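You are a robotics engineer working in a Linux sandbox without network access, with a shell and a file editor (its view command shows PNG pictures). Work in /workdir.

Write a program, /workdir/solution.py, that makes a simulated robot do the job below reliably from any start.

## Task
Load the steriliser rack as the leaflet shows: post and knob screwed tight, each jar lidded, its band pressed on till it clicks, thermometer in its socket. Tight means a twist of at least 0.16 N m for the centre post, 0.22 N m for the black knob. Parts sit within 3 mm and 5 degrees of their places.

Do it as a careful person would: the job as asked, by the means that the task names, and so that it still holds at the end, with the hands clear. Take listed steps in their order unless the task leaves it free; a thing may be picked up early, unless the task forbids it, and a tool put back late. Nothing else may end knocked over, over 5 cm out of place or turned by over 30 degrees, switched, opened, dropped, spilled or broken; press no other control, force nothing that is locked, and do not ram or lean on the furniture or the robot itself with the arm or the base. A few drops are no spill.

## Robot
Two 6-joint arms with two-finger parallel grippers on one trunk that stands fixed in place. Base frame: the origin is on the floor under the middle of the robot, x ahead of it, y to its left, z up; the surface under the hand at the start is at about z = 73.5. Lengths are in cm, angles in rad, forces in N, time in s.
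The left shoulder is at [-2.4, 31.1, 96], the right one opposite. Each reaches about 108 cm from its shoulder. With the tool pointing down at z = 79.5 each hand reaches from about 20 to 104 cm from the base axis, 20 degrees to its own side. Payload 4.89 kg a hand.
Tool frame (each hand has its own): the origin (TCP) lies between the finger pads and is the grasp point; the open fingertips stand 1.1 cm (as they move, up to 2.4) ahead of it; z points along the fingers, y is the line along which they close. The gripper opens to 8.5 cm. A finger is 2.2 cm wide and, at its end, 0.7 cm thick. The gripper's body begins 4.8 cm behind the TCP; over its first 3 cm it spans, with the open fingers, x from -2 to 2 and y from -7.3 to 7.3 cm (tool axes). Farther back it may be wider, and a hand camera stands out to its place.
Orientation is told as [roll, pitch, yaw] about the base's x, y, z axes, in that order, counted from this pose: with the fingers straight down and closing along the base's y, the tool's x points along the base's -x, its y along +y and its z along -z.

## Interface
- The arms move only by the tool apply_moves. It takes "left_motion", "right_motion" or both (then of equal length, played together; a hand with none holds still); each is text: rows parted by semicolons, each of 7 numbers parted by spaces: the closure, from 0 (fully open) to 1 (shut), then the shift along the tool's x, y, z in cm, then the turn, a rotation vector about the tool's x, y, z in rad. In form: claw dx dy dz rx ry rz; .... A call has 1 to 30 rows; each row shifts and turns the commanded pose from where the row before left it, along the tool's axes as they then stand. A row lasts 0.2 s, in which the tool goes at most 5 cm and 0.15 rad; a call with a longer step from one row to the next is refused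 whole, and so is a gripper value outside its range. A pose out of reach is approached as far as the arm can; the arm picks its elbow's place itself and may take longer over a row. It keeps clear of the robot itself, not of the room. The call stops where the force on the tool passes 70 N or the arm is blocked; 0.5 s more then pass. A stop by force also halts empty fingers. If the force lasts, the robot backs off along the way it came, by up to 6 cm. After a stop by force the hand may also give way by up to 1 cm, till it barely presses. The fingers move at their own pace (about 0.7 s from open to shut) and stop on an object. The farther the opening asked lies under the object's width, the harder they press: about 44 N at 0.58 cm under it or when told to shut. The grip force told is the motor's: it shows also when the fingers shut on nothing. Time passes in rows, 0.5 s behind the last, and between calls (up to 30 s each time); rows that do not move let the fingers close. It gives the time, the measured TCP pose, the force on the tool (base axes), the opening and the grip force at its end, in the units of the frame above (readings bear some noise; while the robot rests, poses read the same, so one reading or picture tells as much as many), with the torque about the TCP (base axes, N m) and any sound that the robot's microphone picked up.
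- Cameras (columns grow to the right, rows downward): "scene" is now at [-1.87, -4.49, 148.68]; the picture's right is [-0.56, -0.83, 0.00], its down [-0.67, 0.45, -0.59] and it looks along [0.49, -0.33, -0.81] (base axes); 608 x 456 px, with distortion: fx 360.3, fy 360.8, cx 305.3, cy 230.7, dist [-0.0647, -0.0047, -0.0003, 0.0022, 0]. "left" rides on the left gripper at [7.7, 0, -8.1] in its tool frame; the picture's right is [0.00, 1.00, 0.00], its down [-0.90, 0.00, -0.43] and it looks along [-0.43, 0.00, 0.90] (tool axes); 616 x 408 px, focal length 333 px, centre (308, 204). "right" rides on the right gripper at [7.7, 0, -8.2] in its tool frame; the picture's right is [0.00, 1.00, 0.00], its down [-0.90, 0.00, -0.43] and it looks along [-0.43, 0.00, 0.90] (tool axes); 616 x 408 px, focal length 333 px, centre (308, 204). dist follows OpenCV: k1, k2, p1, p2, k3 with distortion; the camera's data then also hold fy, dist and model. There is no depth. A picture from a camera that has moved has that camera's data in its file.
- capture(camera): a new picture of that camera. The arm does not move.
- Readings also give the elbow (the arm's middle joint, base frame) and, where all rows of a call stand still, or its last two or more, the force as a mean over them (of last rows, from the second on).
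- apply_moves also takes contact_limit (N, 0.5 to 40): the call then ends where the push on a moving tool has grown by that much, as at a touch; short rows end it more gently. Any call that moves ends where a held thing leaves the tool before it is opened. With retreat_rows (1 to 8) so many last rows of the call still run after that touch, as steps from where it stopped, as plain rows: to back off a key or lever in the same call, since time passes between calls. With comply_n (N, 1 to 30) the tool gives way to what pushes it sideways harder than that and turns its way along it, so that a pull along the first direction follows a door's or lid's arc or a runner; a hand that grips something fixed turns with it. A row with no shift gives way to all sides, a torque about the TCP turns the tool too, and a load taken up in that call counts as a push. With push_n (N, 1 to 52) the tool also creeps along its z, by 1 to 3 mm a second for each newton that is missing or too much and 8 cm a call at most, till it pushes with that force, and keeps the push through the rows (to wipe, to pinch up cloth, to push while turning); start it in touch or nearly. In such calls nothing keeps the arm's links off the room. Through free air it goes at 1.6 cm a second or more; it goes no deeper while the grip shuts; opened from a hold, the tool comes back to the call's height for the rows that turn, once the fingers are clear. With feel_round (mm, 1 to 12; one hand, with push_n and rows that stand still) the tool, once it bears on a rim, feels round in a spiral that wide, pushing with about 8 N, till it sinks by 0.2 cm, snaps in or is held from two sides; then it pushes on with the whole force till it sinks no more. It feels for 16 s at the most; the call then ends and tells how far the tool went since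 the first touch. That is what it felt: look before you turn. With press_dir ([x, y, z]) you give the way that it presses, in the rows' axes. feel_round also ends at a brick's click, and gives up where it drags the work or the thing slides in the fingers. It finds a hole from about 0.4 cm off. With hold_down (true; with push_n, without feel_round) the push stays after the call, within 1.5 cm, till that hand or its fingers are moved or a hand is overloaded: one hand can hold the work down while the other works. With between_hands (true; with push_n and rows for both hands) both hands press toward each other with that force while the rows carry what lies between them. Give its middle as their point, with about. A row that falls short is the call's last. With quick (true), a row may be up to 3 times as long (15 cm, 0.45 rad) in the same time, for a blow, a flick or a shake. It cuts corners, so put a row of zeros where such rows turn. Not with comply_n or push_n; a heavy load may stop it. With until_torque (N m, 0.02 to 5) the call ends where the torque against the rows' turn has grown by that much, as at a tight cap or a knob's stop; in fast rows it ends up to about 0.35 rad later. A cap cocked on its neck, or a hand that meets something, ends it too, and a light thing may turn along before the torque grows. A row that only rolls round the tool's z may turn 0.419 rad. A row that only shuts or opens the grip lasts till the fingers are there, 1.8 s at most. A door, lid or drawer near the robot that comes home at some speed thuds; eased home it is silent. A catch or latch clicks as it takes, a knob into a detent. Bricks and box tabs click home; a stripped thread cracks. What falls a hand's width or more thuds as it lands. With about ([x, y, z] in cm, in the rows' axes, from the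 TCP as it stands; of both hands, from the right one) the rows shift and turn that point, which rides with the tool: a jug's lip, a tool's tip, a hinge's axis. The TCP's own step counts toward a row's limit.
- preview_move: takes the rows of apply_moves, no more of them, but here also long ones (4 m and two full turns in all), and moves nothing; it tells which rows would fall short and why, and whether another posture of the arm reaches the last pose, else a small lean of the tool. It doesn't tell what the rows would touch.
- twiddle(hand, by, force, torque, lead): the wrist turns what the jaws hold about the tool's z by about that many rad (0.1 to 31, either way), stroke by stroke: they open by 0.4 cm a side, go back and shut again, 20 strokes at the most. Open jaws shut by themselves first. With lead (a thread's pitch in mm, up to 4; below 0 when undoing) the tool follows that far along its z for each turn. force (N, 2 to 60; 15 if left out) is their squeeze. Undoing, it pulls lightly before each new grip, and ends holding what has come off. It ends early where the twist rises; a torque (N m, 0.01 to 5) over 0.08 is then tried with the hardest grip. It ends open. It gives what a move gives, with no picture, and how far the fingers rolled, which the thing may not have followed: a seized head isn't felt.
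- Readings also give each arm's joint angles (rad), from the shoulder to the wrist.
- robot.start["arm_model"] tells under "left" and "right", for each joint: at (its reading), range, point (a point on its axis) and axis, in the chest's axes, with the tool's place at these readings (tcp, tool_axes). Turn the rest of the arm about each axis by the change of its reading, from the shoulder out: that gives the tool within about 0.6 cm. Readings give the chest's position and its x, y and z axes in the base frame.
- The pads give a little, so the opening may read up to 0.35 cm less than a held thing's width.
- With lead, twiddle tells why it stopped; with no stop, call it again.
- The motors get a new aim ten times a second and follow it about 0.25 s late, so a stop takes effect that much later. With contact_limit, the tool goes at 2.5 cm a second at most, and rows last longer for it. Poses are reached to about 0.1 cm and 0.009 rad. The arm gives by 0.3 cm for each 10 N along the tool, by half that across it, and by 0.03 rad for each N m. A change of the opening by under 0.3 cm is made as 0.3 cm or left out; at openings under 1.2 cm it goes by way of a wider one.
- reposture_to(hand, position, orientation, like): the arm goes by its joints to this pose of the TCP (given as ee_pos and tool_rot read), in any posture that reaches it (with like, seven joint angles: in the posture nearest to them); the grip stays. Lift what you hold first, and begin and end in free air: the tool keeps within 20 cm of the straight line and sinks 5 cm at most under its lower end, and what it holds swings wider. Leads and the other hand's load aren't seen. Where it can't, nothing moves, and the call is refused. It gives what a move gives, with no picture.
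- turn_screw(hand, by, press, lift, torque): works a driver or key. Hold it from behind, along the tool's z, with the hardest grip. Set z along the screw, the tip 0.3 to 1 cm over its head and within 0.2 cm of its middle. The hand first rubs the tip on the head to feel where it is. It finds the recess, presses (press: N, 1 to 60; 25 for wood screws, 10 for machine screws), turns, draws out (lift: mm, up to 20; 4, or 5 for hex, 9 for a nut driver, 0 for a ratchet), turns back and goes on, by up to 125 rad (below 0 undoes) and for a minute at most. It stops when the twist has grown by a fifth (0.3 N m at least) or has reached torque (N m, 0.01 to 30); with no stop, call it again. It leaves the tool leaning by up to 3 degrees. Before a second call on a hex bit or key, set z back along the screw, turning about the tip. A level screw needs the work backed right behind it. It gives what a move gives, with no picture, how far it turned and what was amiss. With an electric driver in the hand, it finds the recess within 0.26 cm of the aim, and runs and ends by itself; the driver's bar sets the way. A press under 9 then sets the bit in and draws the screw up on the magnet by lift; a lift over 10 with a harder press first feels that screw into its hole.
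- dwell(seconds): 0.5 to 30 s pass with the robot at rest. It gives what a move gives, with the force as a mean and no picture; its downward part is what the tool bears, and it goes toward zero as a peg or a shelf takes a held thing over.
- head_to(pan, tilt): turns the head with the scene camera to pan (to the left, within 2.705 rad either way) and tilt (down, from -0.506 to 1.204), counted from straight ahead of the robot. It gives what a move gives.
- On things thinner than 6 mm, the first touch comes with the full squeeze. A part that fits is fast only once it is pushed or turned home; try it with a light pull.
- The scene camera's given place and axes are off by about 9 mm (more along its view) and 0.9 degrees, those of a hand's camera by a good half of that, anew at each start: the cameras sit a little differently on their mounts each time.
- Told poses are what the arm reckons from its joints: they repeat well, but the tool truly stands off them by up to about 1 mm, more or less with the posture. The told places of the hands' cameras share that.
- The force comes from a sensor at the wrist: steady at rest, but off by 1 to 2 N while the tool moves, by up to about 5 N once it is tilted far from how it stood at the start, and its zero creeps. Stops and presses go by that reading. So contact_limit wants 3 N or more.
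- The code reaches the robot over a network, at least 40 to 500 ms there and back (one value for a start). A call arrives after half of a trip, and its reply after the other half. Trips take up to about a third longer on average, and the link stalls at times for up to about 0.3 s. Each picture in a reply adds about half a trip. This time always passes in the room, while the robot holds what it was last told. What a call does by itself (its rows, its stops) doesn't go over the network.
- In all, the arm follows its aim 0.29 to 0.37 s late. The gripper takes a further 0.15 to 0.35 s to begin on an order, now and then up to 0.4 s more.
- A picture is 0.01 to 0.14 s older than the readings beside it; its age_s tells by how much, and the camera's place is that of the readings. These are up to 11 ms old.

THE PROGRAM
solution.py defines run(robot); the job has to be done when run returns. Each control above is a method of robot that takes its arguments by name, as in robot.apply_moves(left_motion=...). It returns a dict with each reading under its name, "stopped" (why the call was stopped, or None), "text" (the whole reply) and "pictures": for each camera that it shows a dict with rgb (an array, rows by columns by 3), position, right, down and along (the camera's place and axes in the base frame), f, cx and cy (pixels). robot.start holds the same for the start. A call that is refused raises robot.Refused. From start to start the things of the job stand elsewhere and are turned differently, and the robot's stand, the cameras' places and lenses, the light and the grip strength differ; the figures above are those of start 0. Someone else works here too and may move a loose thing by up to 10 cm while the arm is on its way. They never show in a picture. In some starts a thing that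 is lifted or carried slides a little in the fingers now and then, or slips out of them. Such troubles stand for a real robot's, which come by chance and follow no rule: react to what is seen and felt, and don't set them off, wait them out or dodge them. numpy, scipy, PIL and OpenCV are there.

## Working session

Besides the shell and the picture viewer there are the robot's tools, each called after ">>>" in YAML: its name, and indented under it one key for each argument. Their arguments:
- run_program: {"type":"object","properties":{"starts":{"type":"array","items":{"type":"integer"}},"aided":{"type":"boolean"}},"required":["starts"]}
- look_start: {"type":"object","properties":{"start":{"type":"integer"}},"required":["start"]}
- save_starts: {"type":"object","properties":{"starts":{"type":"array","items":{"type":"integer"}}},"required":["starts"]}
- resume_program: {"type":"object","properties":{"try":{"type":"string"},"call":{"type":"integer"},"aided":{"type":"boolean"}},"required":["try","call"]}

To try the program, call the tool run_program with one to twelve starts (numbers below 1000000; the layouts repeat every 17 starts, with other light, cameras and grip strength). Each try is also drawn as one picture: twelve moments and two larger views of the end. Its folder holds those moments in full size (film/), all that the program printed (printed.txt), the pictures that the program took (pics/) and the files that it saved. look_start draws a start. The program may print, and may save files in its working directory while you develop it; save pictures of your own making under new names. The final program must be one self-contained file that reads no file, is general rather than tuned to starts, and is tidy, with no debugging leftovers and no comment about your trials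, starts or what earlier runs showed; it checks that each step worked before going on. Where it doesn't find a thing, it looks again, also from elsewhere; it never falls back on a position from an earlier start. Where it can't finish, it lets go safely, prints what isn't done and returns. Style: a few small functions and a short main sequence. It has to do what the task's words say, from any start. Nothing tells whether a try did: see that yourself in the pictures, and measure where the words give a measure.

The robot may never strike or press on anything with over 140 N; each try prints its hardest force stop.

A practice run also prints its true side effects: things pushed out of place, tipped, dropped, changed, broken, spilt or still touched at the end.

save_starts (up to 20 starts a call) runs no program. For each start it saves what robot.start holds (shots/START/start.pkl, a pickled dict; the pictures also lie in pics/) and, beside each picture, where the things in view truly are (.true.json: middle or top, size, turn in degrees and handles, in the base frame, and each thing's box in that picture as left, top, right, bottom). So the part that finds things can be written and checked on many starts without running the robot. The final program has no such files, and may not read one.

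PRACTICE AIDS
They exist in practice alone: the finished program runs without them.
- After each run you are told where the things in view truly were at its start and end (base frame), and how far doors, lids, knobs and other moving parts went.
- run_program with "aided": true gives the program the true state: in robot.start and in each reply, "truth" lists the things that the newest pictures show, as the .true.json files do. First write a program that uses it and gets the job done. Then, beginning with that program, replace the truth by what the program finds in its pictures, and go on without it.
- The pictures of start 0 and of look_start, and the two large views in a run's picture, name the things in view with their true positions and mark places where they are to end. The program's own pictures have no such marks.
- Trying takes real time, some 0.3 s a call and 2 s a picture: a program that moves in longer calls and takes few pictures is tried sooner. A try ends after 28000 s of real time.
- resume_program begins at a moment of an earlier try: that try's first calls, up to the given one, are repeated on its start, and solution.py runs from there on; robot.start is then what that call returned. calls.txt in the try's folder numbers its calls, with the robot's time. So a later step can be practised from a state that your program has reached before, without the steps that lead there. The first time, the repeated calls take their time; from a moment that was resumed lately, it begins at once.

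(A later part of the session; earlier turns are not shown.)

```bash
cd /workdir && ls && ls dev data/0 runs && cat dev/lib1.py && cat dev/geo.py
```

```text
data
dev
pics
runs
shots
solution.py
start0
tmp
data/0:
band0.pkl
band0.png
band1.pkl
band1.png
calls.txt
cherries0.pkl
cherries0.png
cherries1.pkl
cherries1.png
film
film.png
knob0.pkl
knob0.png
knob1.pkl
knob1.png
knob2.pkl
knob2.png
lid0.pkl
lid0.png
lid1.pkl
lid1.png
pics
post0.pkl
post0.png
post1.pkl
post1.png
post2.pkl
post2.png
printed.txt
rack0.pkl
rack0.png
rack1.pkl
rack1.png
rack2.pkl
rack2.png
rack3.pkl
rack3.png
rack4.pkl
rack4.png
solution.py
star0.pkl
star0.png
survey0.pkl
survey0.png
survey1.pkl
survey1.png
survey2.pkl
survey2.png
survey3.pkl
survey3.png
thermometer0.pkl
thermometer0.png
thermometer1.pkl
thermometer1.png
thermometer2.pkl
thermometer2.png
truth.json

dev:
geo.py
lib0.py
lib1.py
mont.py

runs:
002_start1
003_start0
004_start0
005_start0
006_start0
006_start10
007_start1
007_start11
007_start12
007_start13
007_start2
007_start3
007_start4
007_start5
007_start6
007_start7
007_start8
007_start9
008_start14
008_start15
008_start16
009_start0
010_start0
011_start0
012_start0
013_start0
014_start0
import numpy as np, cv2, pickle, json
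from scipy.spatial.transform import Rotation as Rot
DOWN = np.diag([-1.0, 1.0, -1.0])
def rpy(r,p,y): return Rot.from_euler('xyz',[r,p,y]).as_matrix() @ DOWN
STD=('clock','left_','right_','chest','head pan','left joints','right joints')
class Arm:
    def __init__(s, robot, h='right'):
        s.r=robot; s.h=h; s.last=dict(robot.dwell(seconds=0.5)); s.g=1-s.last[h+'_width']/8.53
        if s.last[h+'_grasp_force']>5: s.g=1.0
        s.sync()
    def sync(s): s.p=s.pos(); s.R=s.rot()
    def pos(s): return np.array(s.last[s.h+'_ee_pos'],float)
    def rot(s): return rpy(*s.last[s.h+'_tool_rot'])
    def upd(s,res,tag=''):
        s.last.update(res); h=s.h
        extra=[l for l in res['text'].split('\n') if not l.startswith(STD)]
        if tag or extra: print(tag,res[h+'_ee_pos'],res[h+'_tool_rot'],'F',res[h+'_ft_force'],'T',res[h+'_torque'],'w',res[h+'_width'],res[h+'_grasp_force'],'t',res['clock'],[e[:110] for e in extra if 'stops so far' not in e] or '')
        return res
    def send(s,rows,tag='',**kw):
        for i in range(0,len(rows),30):
            txt='; '.join(' '.join('%.5f'%v for v in r) for r in rows[i:i+30])
            res=s.upd(s.r.apply_moves(**{s.h+'_motion':txt},**kw),tag)
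            if res['stopped']: break
        s.sync()
        return res
    def move(s,p,R=None,step=4.8,ang=0.145,tag='',**kw):
        p=np.array(p,float); R=s.R if R is None else R
        rv=Rot.from_matrix(s.R.T@R).as_rotvec()
        n=max(1,int(np.ceil(max(np.linalg.norm(p-s.p)/step,np.linalg.norm(rv)/ang))))
        rows=[[s.g,*((s.R@Rot.from_rotvec(rv*i/n).as_matrix()).T@(p-s.p)/n),*(rv/n)] for i in range(n)]
        s.p,s.R=p,R
        return s.send(rows,tag,**kw)
    def exact(s,p,R):
        for i in range(4):
            s.move(p,R,tag='')
            if np.linalg.norm(s.p-p)<0.07 and np.linalg.norm(Rot.from_matrix(s.R.T@R).as_rotvec())<0.005: break
        print('exact',i,np.round(s.p-p,2))
    def find(s,name,xy):
        s.truth=s.last['truth']
        c=[t for t in s.truth if name in t['name']]
        return min(c,key=lambda t:np.linalg.norm(np.array(t['centre'][:2])-xy))
    def by(s,d,**kw): return s.move(s.p+d,**kw)
    def grip(s,w):
        s.g=float(np.clip(1-w/8.53,0,1)); return s.send([[s.g,0,0,0,0,0,0]],'grip')
    def still(s,n,tag='still',**kw): return s.send([[s.g,0,0,0,0,0,0]]*n,tag,**kw)
    def snap(s,name,cam=None):
        cam=cam or s.h
        res=s.r.capture(camera=cam); pic=res['pictures'][cam]
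        cv2.imwrite(name+'.png',pic['rgb'][:,:,::-1])
        pickle.dump({**s.last,**res},open(name+'.pkl','wb'))
        s.truth=s.last['truth']=res.get('truth',[])
        return pic
    def tell(s,*names):
        print([(t['name'],t['centre'],t['yaw'],t['tilt']) for t in s.truth if any(n in t['name'] for n in names)])
def campose(target,dist,yaw,pitch):
    R=rpy(0,pitch,yaw)
    along=R@np.array([-0.43,0,0.9028])
    return np.array(target,float)-along*dist-R@np.array([7.7,0,-8.15]),R
import numpy as np, cv2, pickle
from scipy.spatial.transform import Rotation as Rot
from scipy.optimize import least_squares
DOWN=np.diag([-1.,1,-1])
def load(f,cam='right'):
    d=pickle.load(open(f,'rb')); p=d['pictures'][cam]
    return p,d
def CR(p): return np.array(p['position']),np.array([p['right'],p['down'],p['along']]).T
def proj(C,R,X,f=333.1):
    q=(np.asarray(X)-C)@R
    return q[...,:2]/q[...,2:]*f+[307.5,203.5]
def back(C,R,uv,z,f=333.1):
    uv=np.asarray(uv,float)
    d=np.concatenate([(uv-[307.5,203.5])/f,np.ones(uv.shape[:-1]+(1,))],-1)@R.T
    return C+d*((z-C[2])/d[...,2:])
def dots(rgb):
    g=cv2.cvtColor(rgb,cv2.COLOR_RGB2GRAY).astype(np.float32)
    bg=cv2.morphologyEx(cv2.GaussianBlur(g,(0,0),0.7),cv2.MORPH_CLOSE,cv2.getStructuringElement(cv2.MORPH_ELLIPSE,(15,15)))
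    d=1-g/(bg+1)
    n,lab,st,c=cv2.connectedComponentsWithStats((d>0.35).astype(np.uint8))
    out=[]
    for i in range(1,n):
        x,y,w,h,a=st[i]
        if 6<a<110 and max(w,h)<14 and a>0.55*w*h and bg[int(c[i][1]),int(c[i][0])]>100 and x>1 and y>1:
            s=np.clip(d[y-1:y+h+1,x-1:x+w+1]-0.15,0,None); yy,xx=np.mgrid[y-1:y-1+s.shape[0],x-1:x-1+s.shape[1]]
            out.append([(s*xx).sum()/s.sum(),(s*yy).sum()/s.sum()])
    return np.array(out)
def cal(p,x):
    C,R=CR(p); return C+R@x[6:9], R@Rot.from_rotvec(x[9:12]).as_matrix()
def side(p,x,xy,z0,z1,w,s=50):
    C,R=cal(p,x); d=np.array(xy)-C[:2]; d/=np.linalg.norm(d); n=np.array([d[1],-d[0]])
    u,z=np.meshgrid(np.arange(-w,w,1/s),np.arange(z1,z0,-1/s))
    X=np.stack([xy[0]+u*n[0],xy[1]+u*n[1],z],-1); uv=proj(C,R,X).astype(np.float32)
    im=cv2.remap(p['rgb'][:,:,::-1],uv[...,0],uv[...,1],cv2.INTER_CUBIC); im=(255*(im/255.)**0.75).astype(np.uint8)
    ov=im.copy()
    for zz in np.arange(np.ceil(z0-73.5),z1-73.5):
        y=int(round((z1-73.5-zz)*s)); cv2.line(ov,(0,y),(im.shape[1],y),(255,255,0),1); cv2.putText(im,'%d'%zz,(0,y),0,0.5,(255,255,255),1)
    for uu in np.arange(-int(w),w):
        xx=int(round((uu+w)*s)); cv2.line(ov,(xx,0),(xx,im.shape[0]),(255,255,0),1)
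    return cv2.addWeighted(im,0.7,ov,0.3,0)
def hcat(L):
    H=max(i.shape[0] for i in L); return np.hstack([np.pad(i,((H-i.shape[0],0),(0,4),(0,0))) for i in L])
```

```bash
cd /workdir && cat solution.py | tail -80; cat dev/mont.py; cat data/0/truth.json | head -c 5000
```

```text
            txt='; '.join(' '.join('%.5f'%v for v in r) for r in rows[i:i+30])
            res=s.upd(s.r.apply_moves(**{s.h+'_motion':txt},**kw),tag)
            if res['stopped']: break
        s.sync()
        return res
    def move(s,p,R=None,step=4.8,ang=0.145,tag='',**kw):
        p=np.array(p,float); R=s.R if R is None else R
        rv=Rot.from_matrix(s.R.T@R).as_rotvec()
        n=max(1,int(np.ceil(max(np.linalg.norm(p-s.p)/step,np.linalg.norm(rv)/ang))))
        rows=[[s.g,*((s.R@Rot.from_rotvec(rv*i/n).as_matrix()).T@(p-s.p)/n),*(rv/n)] for i in range(n)]
        s.p,s.R=p,R
        return s.send(rows,tag,**kw)
    def exact(s,p,R):
        for i in range(4):
            s.move(p,R,tag='')
            if np.linalg.norm(s.p-p)<0.07 and np.linalg.norm(Rot.from_matrix(s.R.T@R).as_rotvec())<0.005: break
        print('exact',i,np.round(s.p-p,2))
    def find(s,name,xy):
        s.truth=s.last['truth']
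        c=[t for t in s.truth if name in t['name']]
        return min(c,key=lambda t:np.linalg.norm(np.array(t['centre'][:2])-xy))
    def by(s,d,**kw): return s.move(s.p+d,**kw)
    def grip(s,w):
        s.g=float(np.clip(1-w/8.53,0,1)); return s.send([[s.g,0,0,0,0,0,0]],'grip')
    def still(s,n,tag='still',**kw): return s.send([[s.g,0,0,0,0,0,0]]*n,tag,**kw)
    def snap(s,name,cam=None):
        cam=cam or s.h
        res=s.r.capture(camera=cam); pic=res['pictures'][cam]
        cv2.imwrite(name+'.png',pic['rgb'][:,:,::-1])
        pickle.dump({**s.last,**res},open(name+'.pkl','wb'))
        s.truth=s.last['truth']=res.get('truth',[])
        return pic
    def tell(s,*names):
        print([(t['name'],t['centre'],t['yaw'],t['tilt']) for t in s.truth if any(n in t['name'] for n in names)])
def campose(target,dist,yaw,pitch):
    R=rpy(0,pitch,yaw)
    along=R@np.array([-0.43,0,0.9028])
    return np.array(target,float)-along*dist-R@np.array([7.7,0,-8.15]),R
def run(robot):
    a=Arm(robot); l=Arm(robot,'left')
    o=np.array([-.12,.12]); rack=np.array([54.45,-42.5])
    def pick(name,xy,h,w,y=0.0,pitch=0):
        R=rpy(0,pitch,y)
        for i in range(4):
            a.move([a.p[0],a.p[1],97]); a.move([*xy,97],R); a.snap('look'); j=a.find(name,xy)['centre'][:2]+o
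            a.grip(w); a.move([*j,97],R); a.exact([*j,73.5+h+5],R); a.snap('near_'+name); xy=a.find(name,j)['centre'][:2]+o
            if np.linalg.norm(xy-j)>0.3: print('MOVED'); continue
            a.by([0,0,-5],contact_limit=8); a.grip(0); w0=a.last['right_width']; a.by([0,0,2]); a.still(3); a.snap('held_'+name)
            if w0>0.3 and abs(a.last['right_width']-w0)<0.2: break
            print('SLIP'); a.grip(w)
        a.move([*j,93],R)
    a.move([52,-20,98],rpy(0,0,0))
    star=np.array(STAR)
    a.grip(4.5); R=rpy(0,0,0.3); a.move([*star,90],R); a.exact([*star,81.6],R); a.snap('near_star'); a.by([0,0,-5],contact_limit=8); a.grip(0); a.by([0,0,2]); a.still(3); a.snap('held_star'); a.by([0,0,15])
    R=rpy(0,0,0.3+TURN); a.move([*rack,94],R); a.exact([*rack,91.2],R); a.snap('star_over'); a.tell('star')
    a.by([0,0,-5.5],step=0.25,contact_limit=6,tag='star'); a.grip(4); a.by([0,0,8]); a.snap('star_on'); a.tell('star')
    pick('knob',[65.9,-73.6],3.7,5.5)
    a.tell('knob'); R=rpy(0,-0.3,0); a.move([42,-82,85],R); a.snap('knob_tilt'); a.tell('knob'); a.move([42,-82,79],R); a.by([0,0,-4],step=0.25,contact_limit=5,tag='knobdown'); a.grip(6); a.by([0,0,10]); a.snap('knob_flat'); a.tell('knob')
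    R=rpy(0,0,0); a.move([42,-82,88],R); pic=a.snap('near_knob_flat'); g=pic['rgb'].max(2)<45; g[250:]=0
    n,lab,st,c=cv2.connectedComponentsWithStats(cv2.morphologyEx(g.astype(np.uint8),cv2.MORPH_CLOSE,np.ones((15,15)))); i=1+np.argmax(st[1:,4]); uv=st[i,:2]+st[i,2:4]/2-.5
    M=np.array([pic['right'],pic['down'],pic['along']]).T; C=pic['position']+M@[-.24,-.01,.51]; d=M@[(uv[0]-307.5)/333.1,(uv[1]-203.5)/333.1,1]; j=(C+d*(74.55-C[2])/d[2])[:2]; print('[knob',j)
    a.grip(5.5); a.exact([*j,81.2],R); a.snap('near_knob2'); a.by([0,0,-5],contact_limit=8); a.grip(0); a.by([0,0,2]); a.still(3); a.snap('held_knob2')
    R=rpy(0,0,0); a.move([a.p[0],a.p[1],95]); a.move([*rack,95],R); a.exact([*rack,90.6],R); a.snap('knob_over'); a.by([0,0,-3],step=0.2,contact_limit=5,tag='knob')
    a.still(5,push_n=6,feel_round=3,tag='feel'); a.snap('knob_on'); a.tell('knob')
    for i in range(4):
        r=a.upd(robot.twiddle(hand='right',by=28,lead=1.25,torque=0.3,force=25),'tw'); a.sync(); a.snap('knob_tw%d'%i); a.tell('knob','star')
        if 'rose to the torque' in r['text']: break
    a.by([0,0,10]); a.move([50,-55,100],rpy(0,0,-1.3))
    tip=np.array([42.42,-60.78,73.65]); dial=np.array([30.37,-66.35,75.3]); u=(tip-dial)/np.linalg.norm(tip-dial); head=dial+0.72*u
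    al=0.7; yaw=np.arctan2(-u[1],-u[0]); pitch=np.arccos(-u[2])-al; R=rpy(0,pitch,yaw); print(yaw,pitch)
    R0=rpy(0,0,np.arctan2(u[1],u[0])); a.move([50,-60,95],R0); a.grip(5.5); a.move([*head[:2],90],R0); a.exact([*head[:2],81],R0); a.by([0,0,-4.3],contact_limit=6); a.grip(0); a.by([0,0,2]); a.still(3); a.snap('held_thermo_v'); a.by([0,0,8])
    R1=rpy(0,0,-1.57); a.move([41,-82,87],R1); a.move([41,-82,78],R1); a.by([0,0,-2],step=0.25,contact_limit=5,tag='lay'); a.grip(5.5); a.by([0,0,12]); a.snap('laid'); a.tell('thermo')
    a.move([41,-82,100],R1); a.snap('laid2'); t=a.find('thermo',[45,-80]); u=np.array([0,-0.992,-0.123]); head=np.array(t['centre'])+[*o,0]-u*(6.7-0.72)
    yaw=1.57; pitch=np.arccos(-u[2])-al; R=rpy(0,pitch,yaw)
    a.move([*head[:2],92],R); a.exact(head-R[:,2]*1.2+[0,0,5],R); a.snap('near_thermo'); a.by([0,0,-5],contact_limit=6); a.grip(0); a.by([0,0,2]); a.still(3); a.snap('held_thermo'); a.tell('thermo'); a.by([0,0,25])
    R=rpy(0,-al,1.3); sock=rack-9.3*np.array([1,0.0122]); g=lambda z:np.array([*sock,z+12.68])-R[:,2]*1.2
    a.move(g(88),R); a.exact(g(80.2),R); a.snap('thermo_over'); a.tell('thermo')
    a.by([0,0,-6.5],step=0.25,contact_limit=5,tag='insert'); a.snap('thermo_in'); a.tell('thermo'); a.grip(5); a.move(a.p-R[:,2]*8); a.snap('end'); a.tell('thermo')
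STAR=[61.12, -7.34]
TURN=0.5595
import sys,cv2,numpy as np
out,cols,scale=sys.argv[1],int(sys.argv[2]),float(sys.argv[3])
ims=[cv2.imread(f) for f in sys.argv[4:]]
ims=[cv2.resize(i,None,fx=scale,fy=scale,interpolation=cv2.INTER_CUBIC if scale>1 else cv2.INTER_AREA) for i in ims]
H=max(i.shape[0] for i in ims);W=max(i.shape[1] for i in ims)
ims=[np.pad(i,((0,H-i.shape[0]),(0,W-i.shape[1]),(0,0))) for i in ims]
while len(ims)%cols: ims.append(ims[0]*0)
cv2.imwrite(out,np.vstack([np.hstack(ims[i:i+cols]) for i in range(0,len(ims),cols)]))
[{"name": "steriliser rack", "centre": [54.6, -42.6, 76.3], "size": [20.8, 20.8, 5.7], "yaw": -89.0, "tilt": 0, "foot_top_z": [73.5, 79.2]}, {"name": "jar of cherries", "centre": [46.4, -18.6, 77.2], "size": [5.8, 5.8, 7.4], "yaw": -171.0, "tilt": 0, "foot_top_z": [73.5, 80.9]}, {"name": "jar of cherries", "centre": [53.2, 9.3, 77.2], "size": [5.8, 5.8, 7.4], "yaw": -92.0, "tilt": 0, "foot_top_z": [73.5, 80.9]}, {"name": "jar of cherries", "centre": [39.6, 1.1, 77.2], "size": [5.8, 5.8, 7.4], "yaw": 177.0, "tilt": 0, "foot_top_z": [73.5, 80.9]}, {"name": "jar of cherries", "centre": [31.0, -7.3, 77.2], "size": [5.8, 5.8, 7.4], "yaw": -101.0, "tilt": 0, "foot_top_z": [73.5, 80.9]}, {"name": "jar of cherries", "centre": [57.4, -23.2, 77.2], "size": [5.8, 5.8, 7.4], "yaw": -19.0, "tilt": 0, "foot_top_z": [73.5, 80.9]}, {"name": "glass lid", "centre": [46.0, -73.7, 75.0], "size": [4.9, 4.8, 3.1], "yaw": 56.0, "tilt": 0, "foot_top_z": [73.5, 76.6]}, {"name": "glass lid", "centre": [37.3, -52.8, 75.0], "size": [4.9, 4.8, 3.1], "yaw": 122.0, "tilt": 0, "foot_top_z": [73.5, 76.6]}, {"name": "glass lid", "centre": [56.0, -58.2, 75.0], "size": [4.9, 4.8, 3.1], "yaw": 55.0, "tilt": 0, "foot_top_z": [73.5, 76.6]}, {"name": "glass lid", "centre": [34.9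, -75.8, 75.0], "size": [4.9, 4.8, 3.1], "yaw": 149.0, "tilt": 0, "foot_top_z": [73.5, 76.6]}, {"name": "glass lid", "centre": [49.6, -85.8, 75.0], "size": [4.9, 4.8, 3.1], "yaw": 4.0, "tilt": 0, "foot_top_z": [73.5, 76.6]}, {"name": "blue hold-down star", "centre": [60.7, -7.5, 74.8], "size": [16.7, 16.3, 2.6], "yaw": 95.0, "tilt": 0, "foot_top_z": [73.5, 76.1]}, {"name": "dial thermometer", "centre": [36.5, -63.8, 74.6], "size": [3.6, 3.5, 13.4], "yaw": -97.0, "tilt": 83, "foot_top_z": [71.6, 77.6]}, {"name": "centre post", "centre": [62.2, -65.8, 80.9], "size": [2.6, 2.6, 12.4], "yaw": -90.0, "tilt": 0, "foot_top_z": [74.7, 87.1]}, {"name": "brass band", "centre": [31.6, -35.2, 74.3], "size": [5.8, 5.8, 1.6], "yaw": -106.0, "tilt": 0, "foot_top_z": [73.5, 75.1]}, {"name": "brass band", "centre": [54.5, -70.7, 74.3], "size": [5.8, 5.8, 1.6], "yaw": -101.0, "tilt": 0, "foot_top_z": [73.5, 75.1]}, {"name": "brass band", "centre": [33.0, -94.9, 74.3], "size": [5.8, 5.8, 1.6], "yaw": -156.0, "tilt": 0, "foot_top_z": [73.5, 75.1]}, {"name": "brass band", "centre": [62.4, -85.5, 74.3], "size": [5.8, 5.8, 1.6], "yaw": -112.0, "tilt": 0, "foot_top_z": [73.5, 75.1]}, {"name": "brass band", "centre": [65.3, 7.8, 74.3], "size": [5.8, 5.8, 1.6], "yaw": 11.0, "tilt": 0, "foot_top_z": [73.5, 75.1]}, {"name": "black knob", "centre": [65.9, -73.6, 75.4], "size": [3.4, 3.4, 2.3], "yaw": -34.0, "tilt": 33, "foot_top_z": [73.1, 77.6]}, {"name": "leaflet", "centre": [81.1, -17.0, 86.8], "size": [42.0, 19.3, 26.5], "yaw": -90.0, "tilt": 0, "foot_top_z": [73.5, 100.0]}]
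```

```bash
cd /workdir && tail -30 runs/014_start0/printed.txt | cut -c1-300; ls runs/014_start0 runs/013_start0; python dev/mont.py tmp/m.png 3 0.8 data/3/survey{0,1,2,5,4,3}.png
```

```text
grip [51.95, -20.03, 98.04] [0.006, 0.005, 0.002] F [0.2, 0.3, 0.0] T [-0.03, 0.03, -0.01] w 4.52 0.0 t 168.8 
exact 3 [0.06 0.02 0.04]
 [61.14, -7.28, 78.89] [0.002, 0.0, 0.304] F [0.4, 0.1, -0.3] T [-0.02, 0.06, 0.0] w 4.52 0.0 t 177.6 ['right hand out of reach, approached as far as the arm can: row 2 (row 2: the arm would meet the other arm; sho']
grip [61.13, -7.28, 78.89] [0.002, 0.0, 0.297] F [-0.1, 0.5, -0.2] T [-0.08, -0.01, 0.01] w 0.0 35.5 t 179.2 
still [61.14, -7.29, 80.87] [0.002, 0.0, 0.297] F [0.3, 0.1, -0.4] T [0.0, 0.05, -0.01] w 0.0 35.7 t 181.8 
exact 3 [ 0.02  0.06 -0.01]
[('blue hold-down star', [51.0, -5.8, 74.8], 91.0, 0)]
star [54.53, -42.44, 89.38] [-0.004, -0.003, 0.861] F [0.1, 0.4, 1.1] T [-0.06, 0.03, 0.0] w 0.0 35.2 t 194.0 ['stopped in row 10 (right hand): the force on the tool changed by as much as was asked; the commanded pose now ']
grip [54.53, -42.44, 89.38] [-0.004, -0.003, 0.861] F [-0.3, 0.3, 0.3] T [-0.04, -0.04, 0.0] w 4.0 0.1 t 195.7 
[('blue hold-down star', [51.0, -5.8, 74.8], 91.0, 0)]
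Traceback (most recent call last):
  File "solution.py", line 77, in run
    pick('knob',[65.9,-73.6],3.7,5.5)
    ~~~~^^^^^^^^^^^^^^^^^^^^^^^^^^^^^
  File "solution.py", line 65, in pick
    a.move([a.p[0],a.p[1],97]); a.move([*xy,97],R); a.snap('look'); j=a.find(name,xy)['centre'][:2]+o
                                                                      ~~~~~~^^^^^^^^^
  File "solution.py", line 41, in find
    return min(c,key=lambda t:np.linalg.norm(np.array(t['centre'][:2])-xy))
ValueError: min() iterable argument is empty
runs/013_start0:
calls.txt
film
film.png
held_knob.pkl
held_knob.png
held_star.pkl
held_star.png
knob_flat.pkl
knob_flat.png
knob_tilt.pkl
knob_tilt.png
look.pkl
look.png
near_knob.pkl
near_knob.png
near_star.pkl
near_star.png
pics
printed.txt
solution.py
star_on.pkl
star_on.png
star_over.pkl
star_over.png

runs/014_start0:
calls.txt
film
film.png
held_star.pkl
held_star.png
look.pkl
look.png
near_star.pkl
near_star.png
pics
printed.txt
solution.py
star_on.pkl
star_on.png
star_over.pkl
star_over.png
```

View /workdir/tmp/m.png

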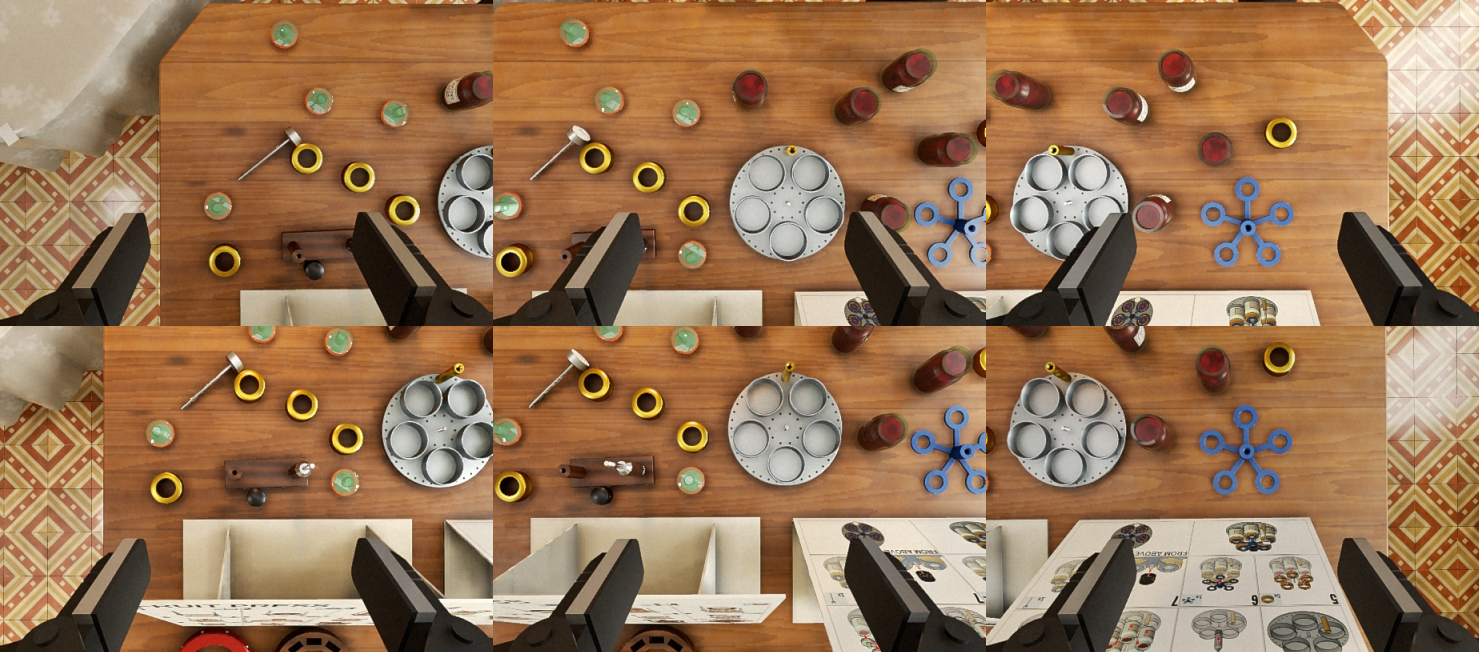

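View /workdir/start0/pics/000_scene.png

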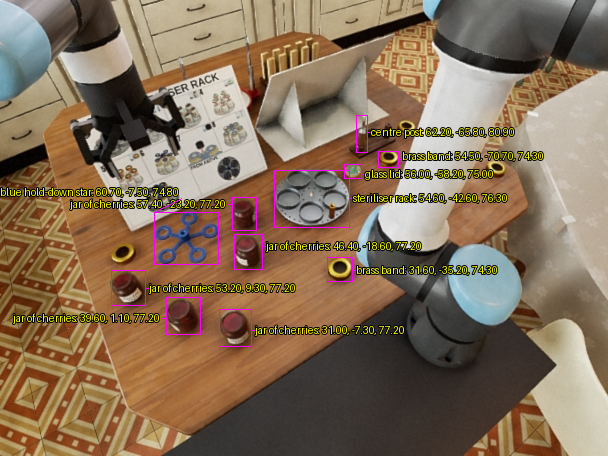

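```bash
cd /workdir && python dev/mont.py tmp/m.png 4 0.7 $(for s in 1 2 4 5 6 7 8 9 11 12 13 14 15 16 0 10; do echo data/$s/survey1.png; done)
```

```text
(no output)
```

View /workdir/tmp/m.png

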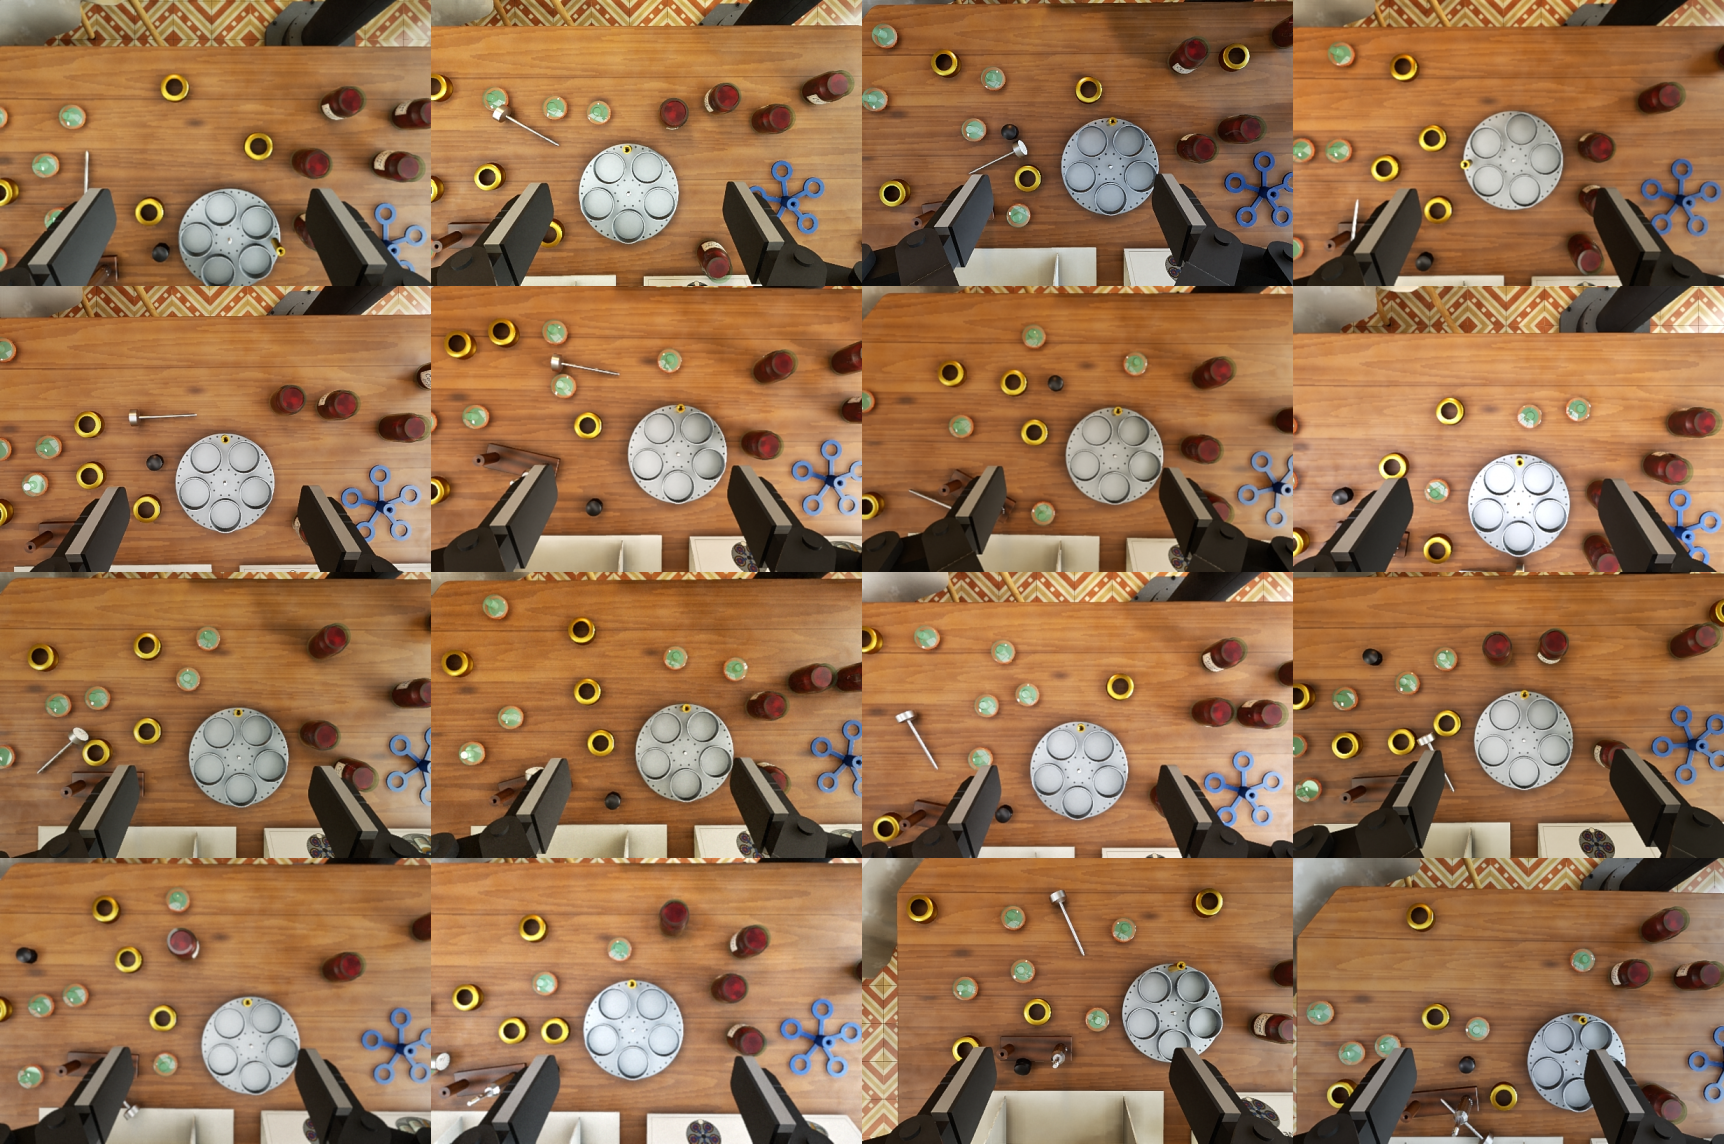

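```bash
cd /workdir && ls runs/012_start0 runs/009_start0 runs/010_start0 | tr '\n' ' '; python dev/mont.py tmp/m.png 3 1 runs/012_start0/{held_jar,held_lid,held_band,lid_over,band_over,banded}.png runs/013_start0/{near_star,held_star,held_knob}.png
```

```text
runs/009_start0: calls.txt film film.png l4.pkl l4.png l6.pkl l6.png l7.pkl l7.png p0.pkl p0.png p1.pkl p1.png p2.pkl p2.png p3.pkl p3.png p4.pkl p4.png p5.pkl p5.png p6.pkl p6.png p70.pkl p70.png p71.pkl p71.png p72.pkl p72.png pics printed.txt solution.py  runs/010_start0: calls.txt film film.png jar_held.pkl jar_held.png jar_over.pkl jar_over.png jars.pkl jars.png pics printed.txt side2.pkl side2.png side6.pkl side6.png side8.pkl side8.png side_b.pkl side_b.png solution.py  runs/012_start0: band0.pkl band0.png band1.pkl band1.png band2.pkl band2.png band3.pkl band3.png band4.pkl band4.png band_over.pkl band_over.png banded.pkl banded.png bandloose0.pkl bandloose0.png bandloose1.pkl bandloose1.png bandloose2.pkl bandloose2.png bandloose3.pkl bandloose3.png bandloose4.pkl bandloose4.png calls.txt film film.png held_band.pkl held_band.png held_jar.pkl held_jar.png held_lid.pkl held_lid.png lid0.pkl lid0.png lid1.pkl lid1.png lid2.pkl lid2.png lid3.pkl lid3.png lid4.pkl lid4.png lid_over.pkl lid_over.png look.pkl look.png near_band.pkl near_band.png near_jar.pkl near_jar.png near_lid.pkl near_lid.png pics printed.txt solution.py 
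```

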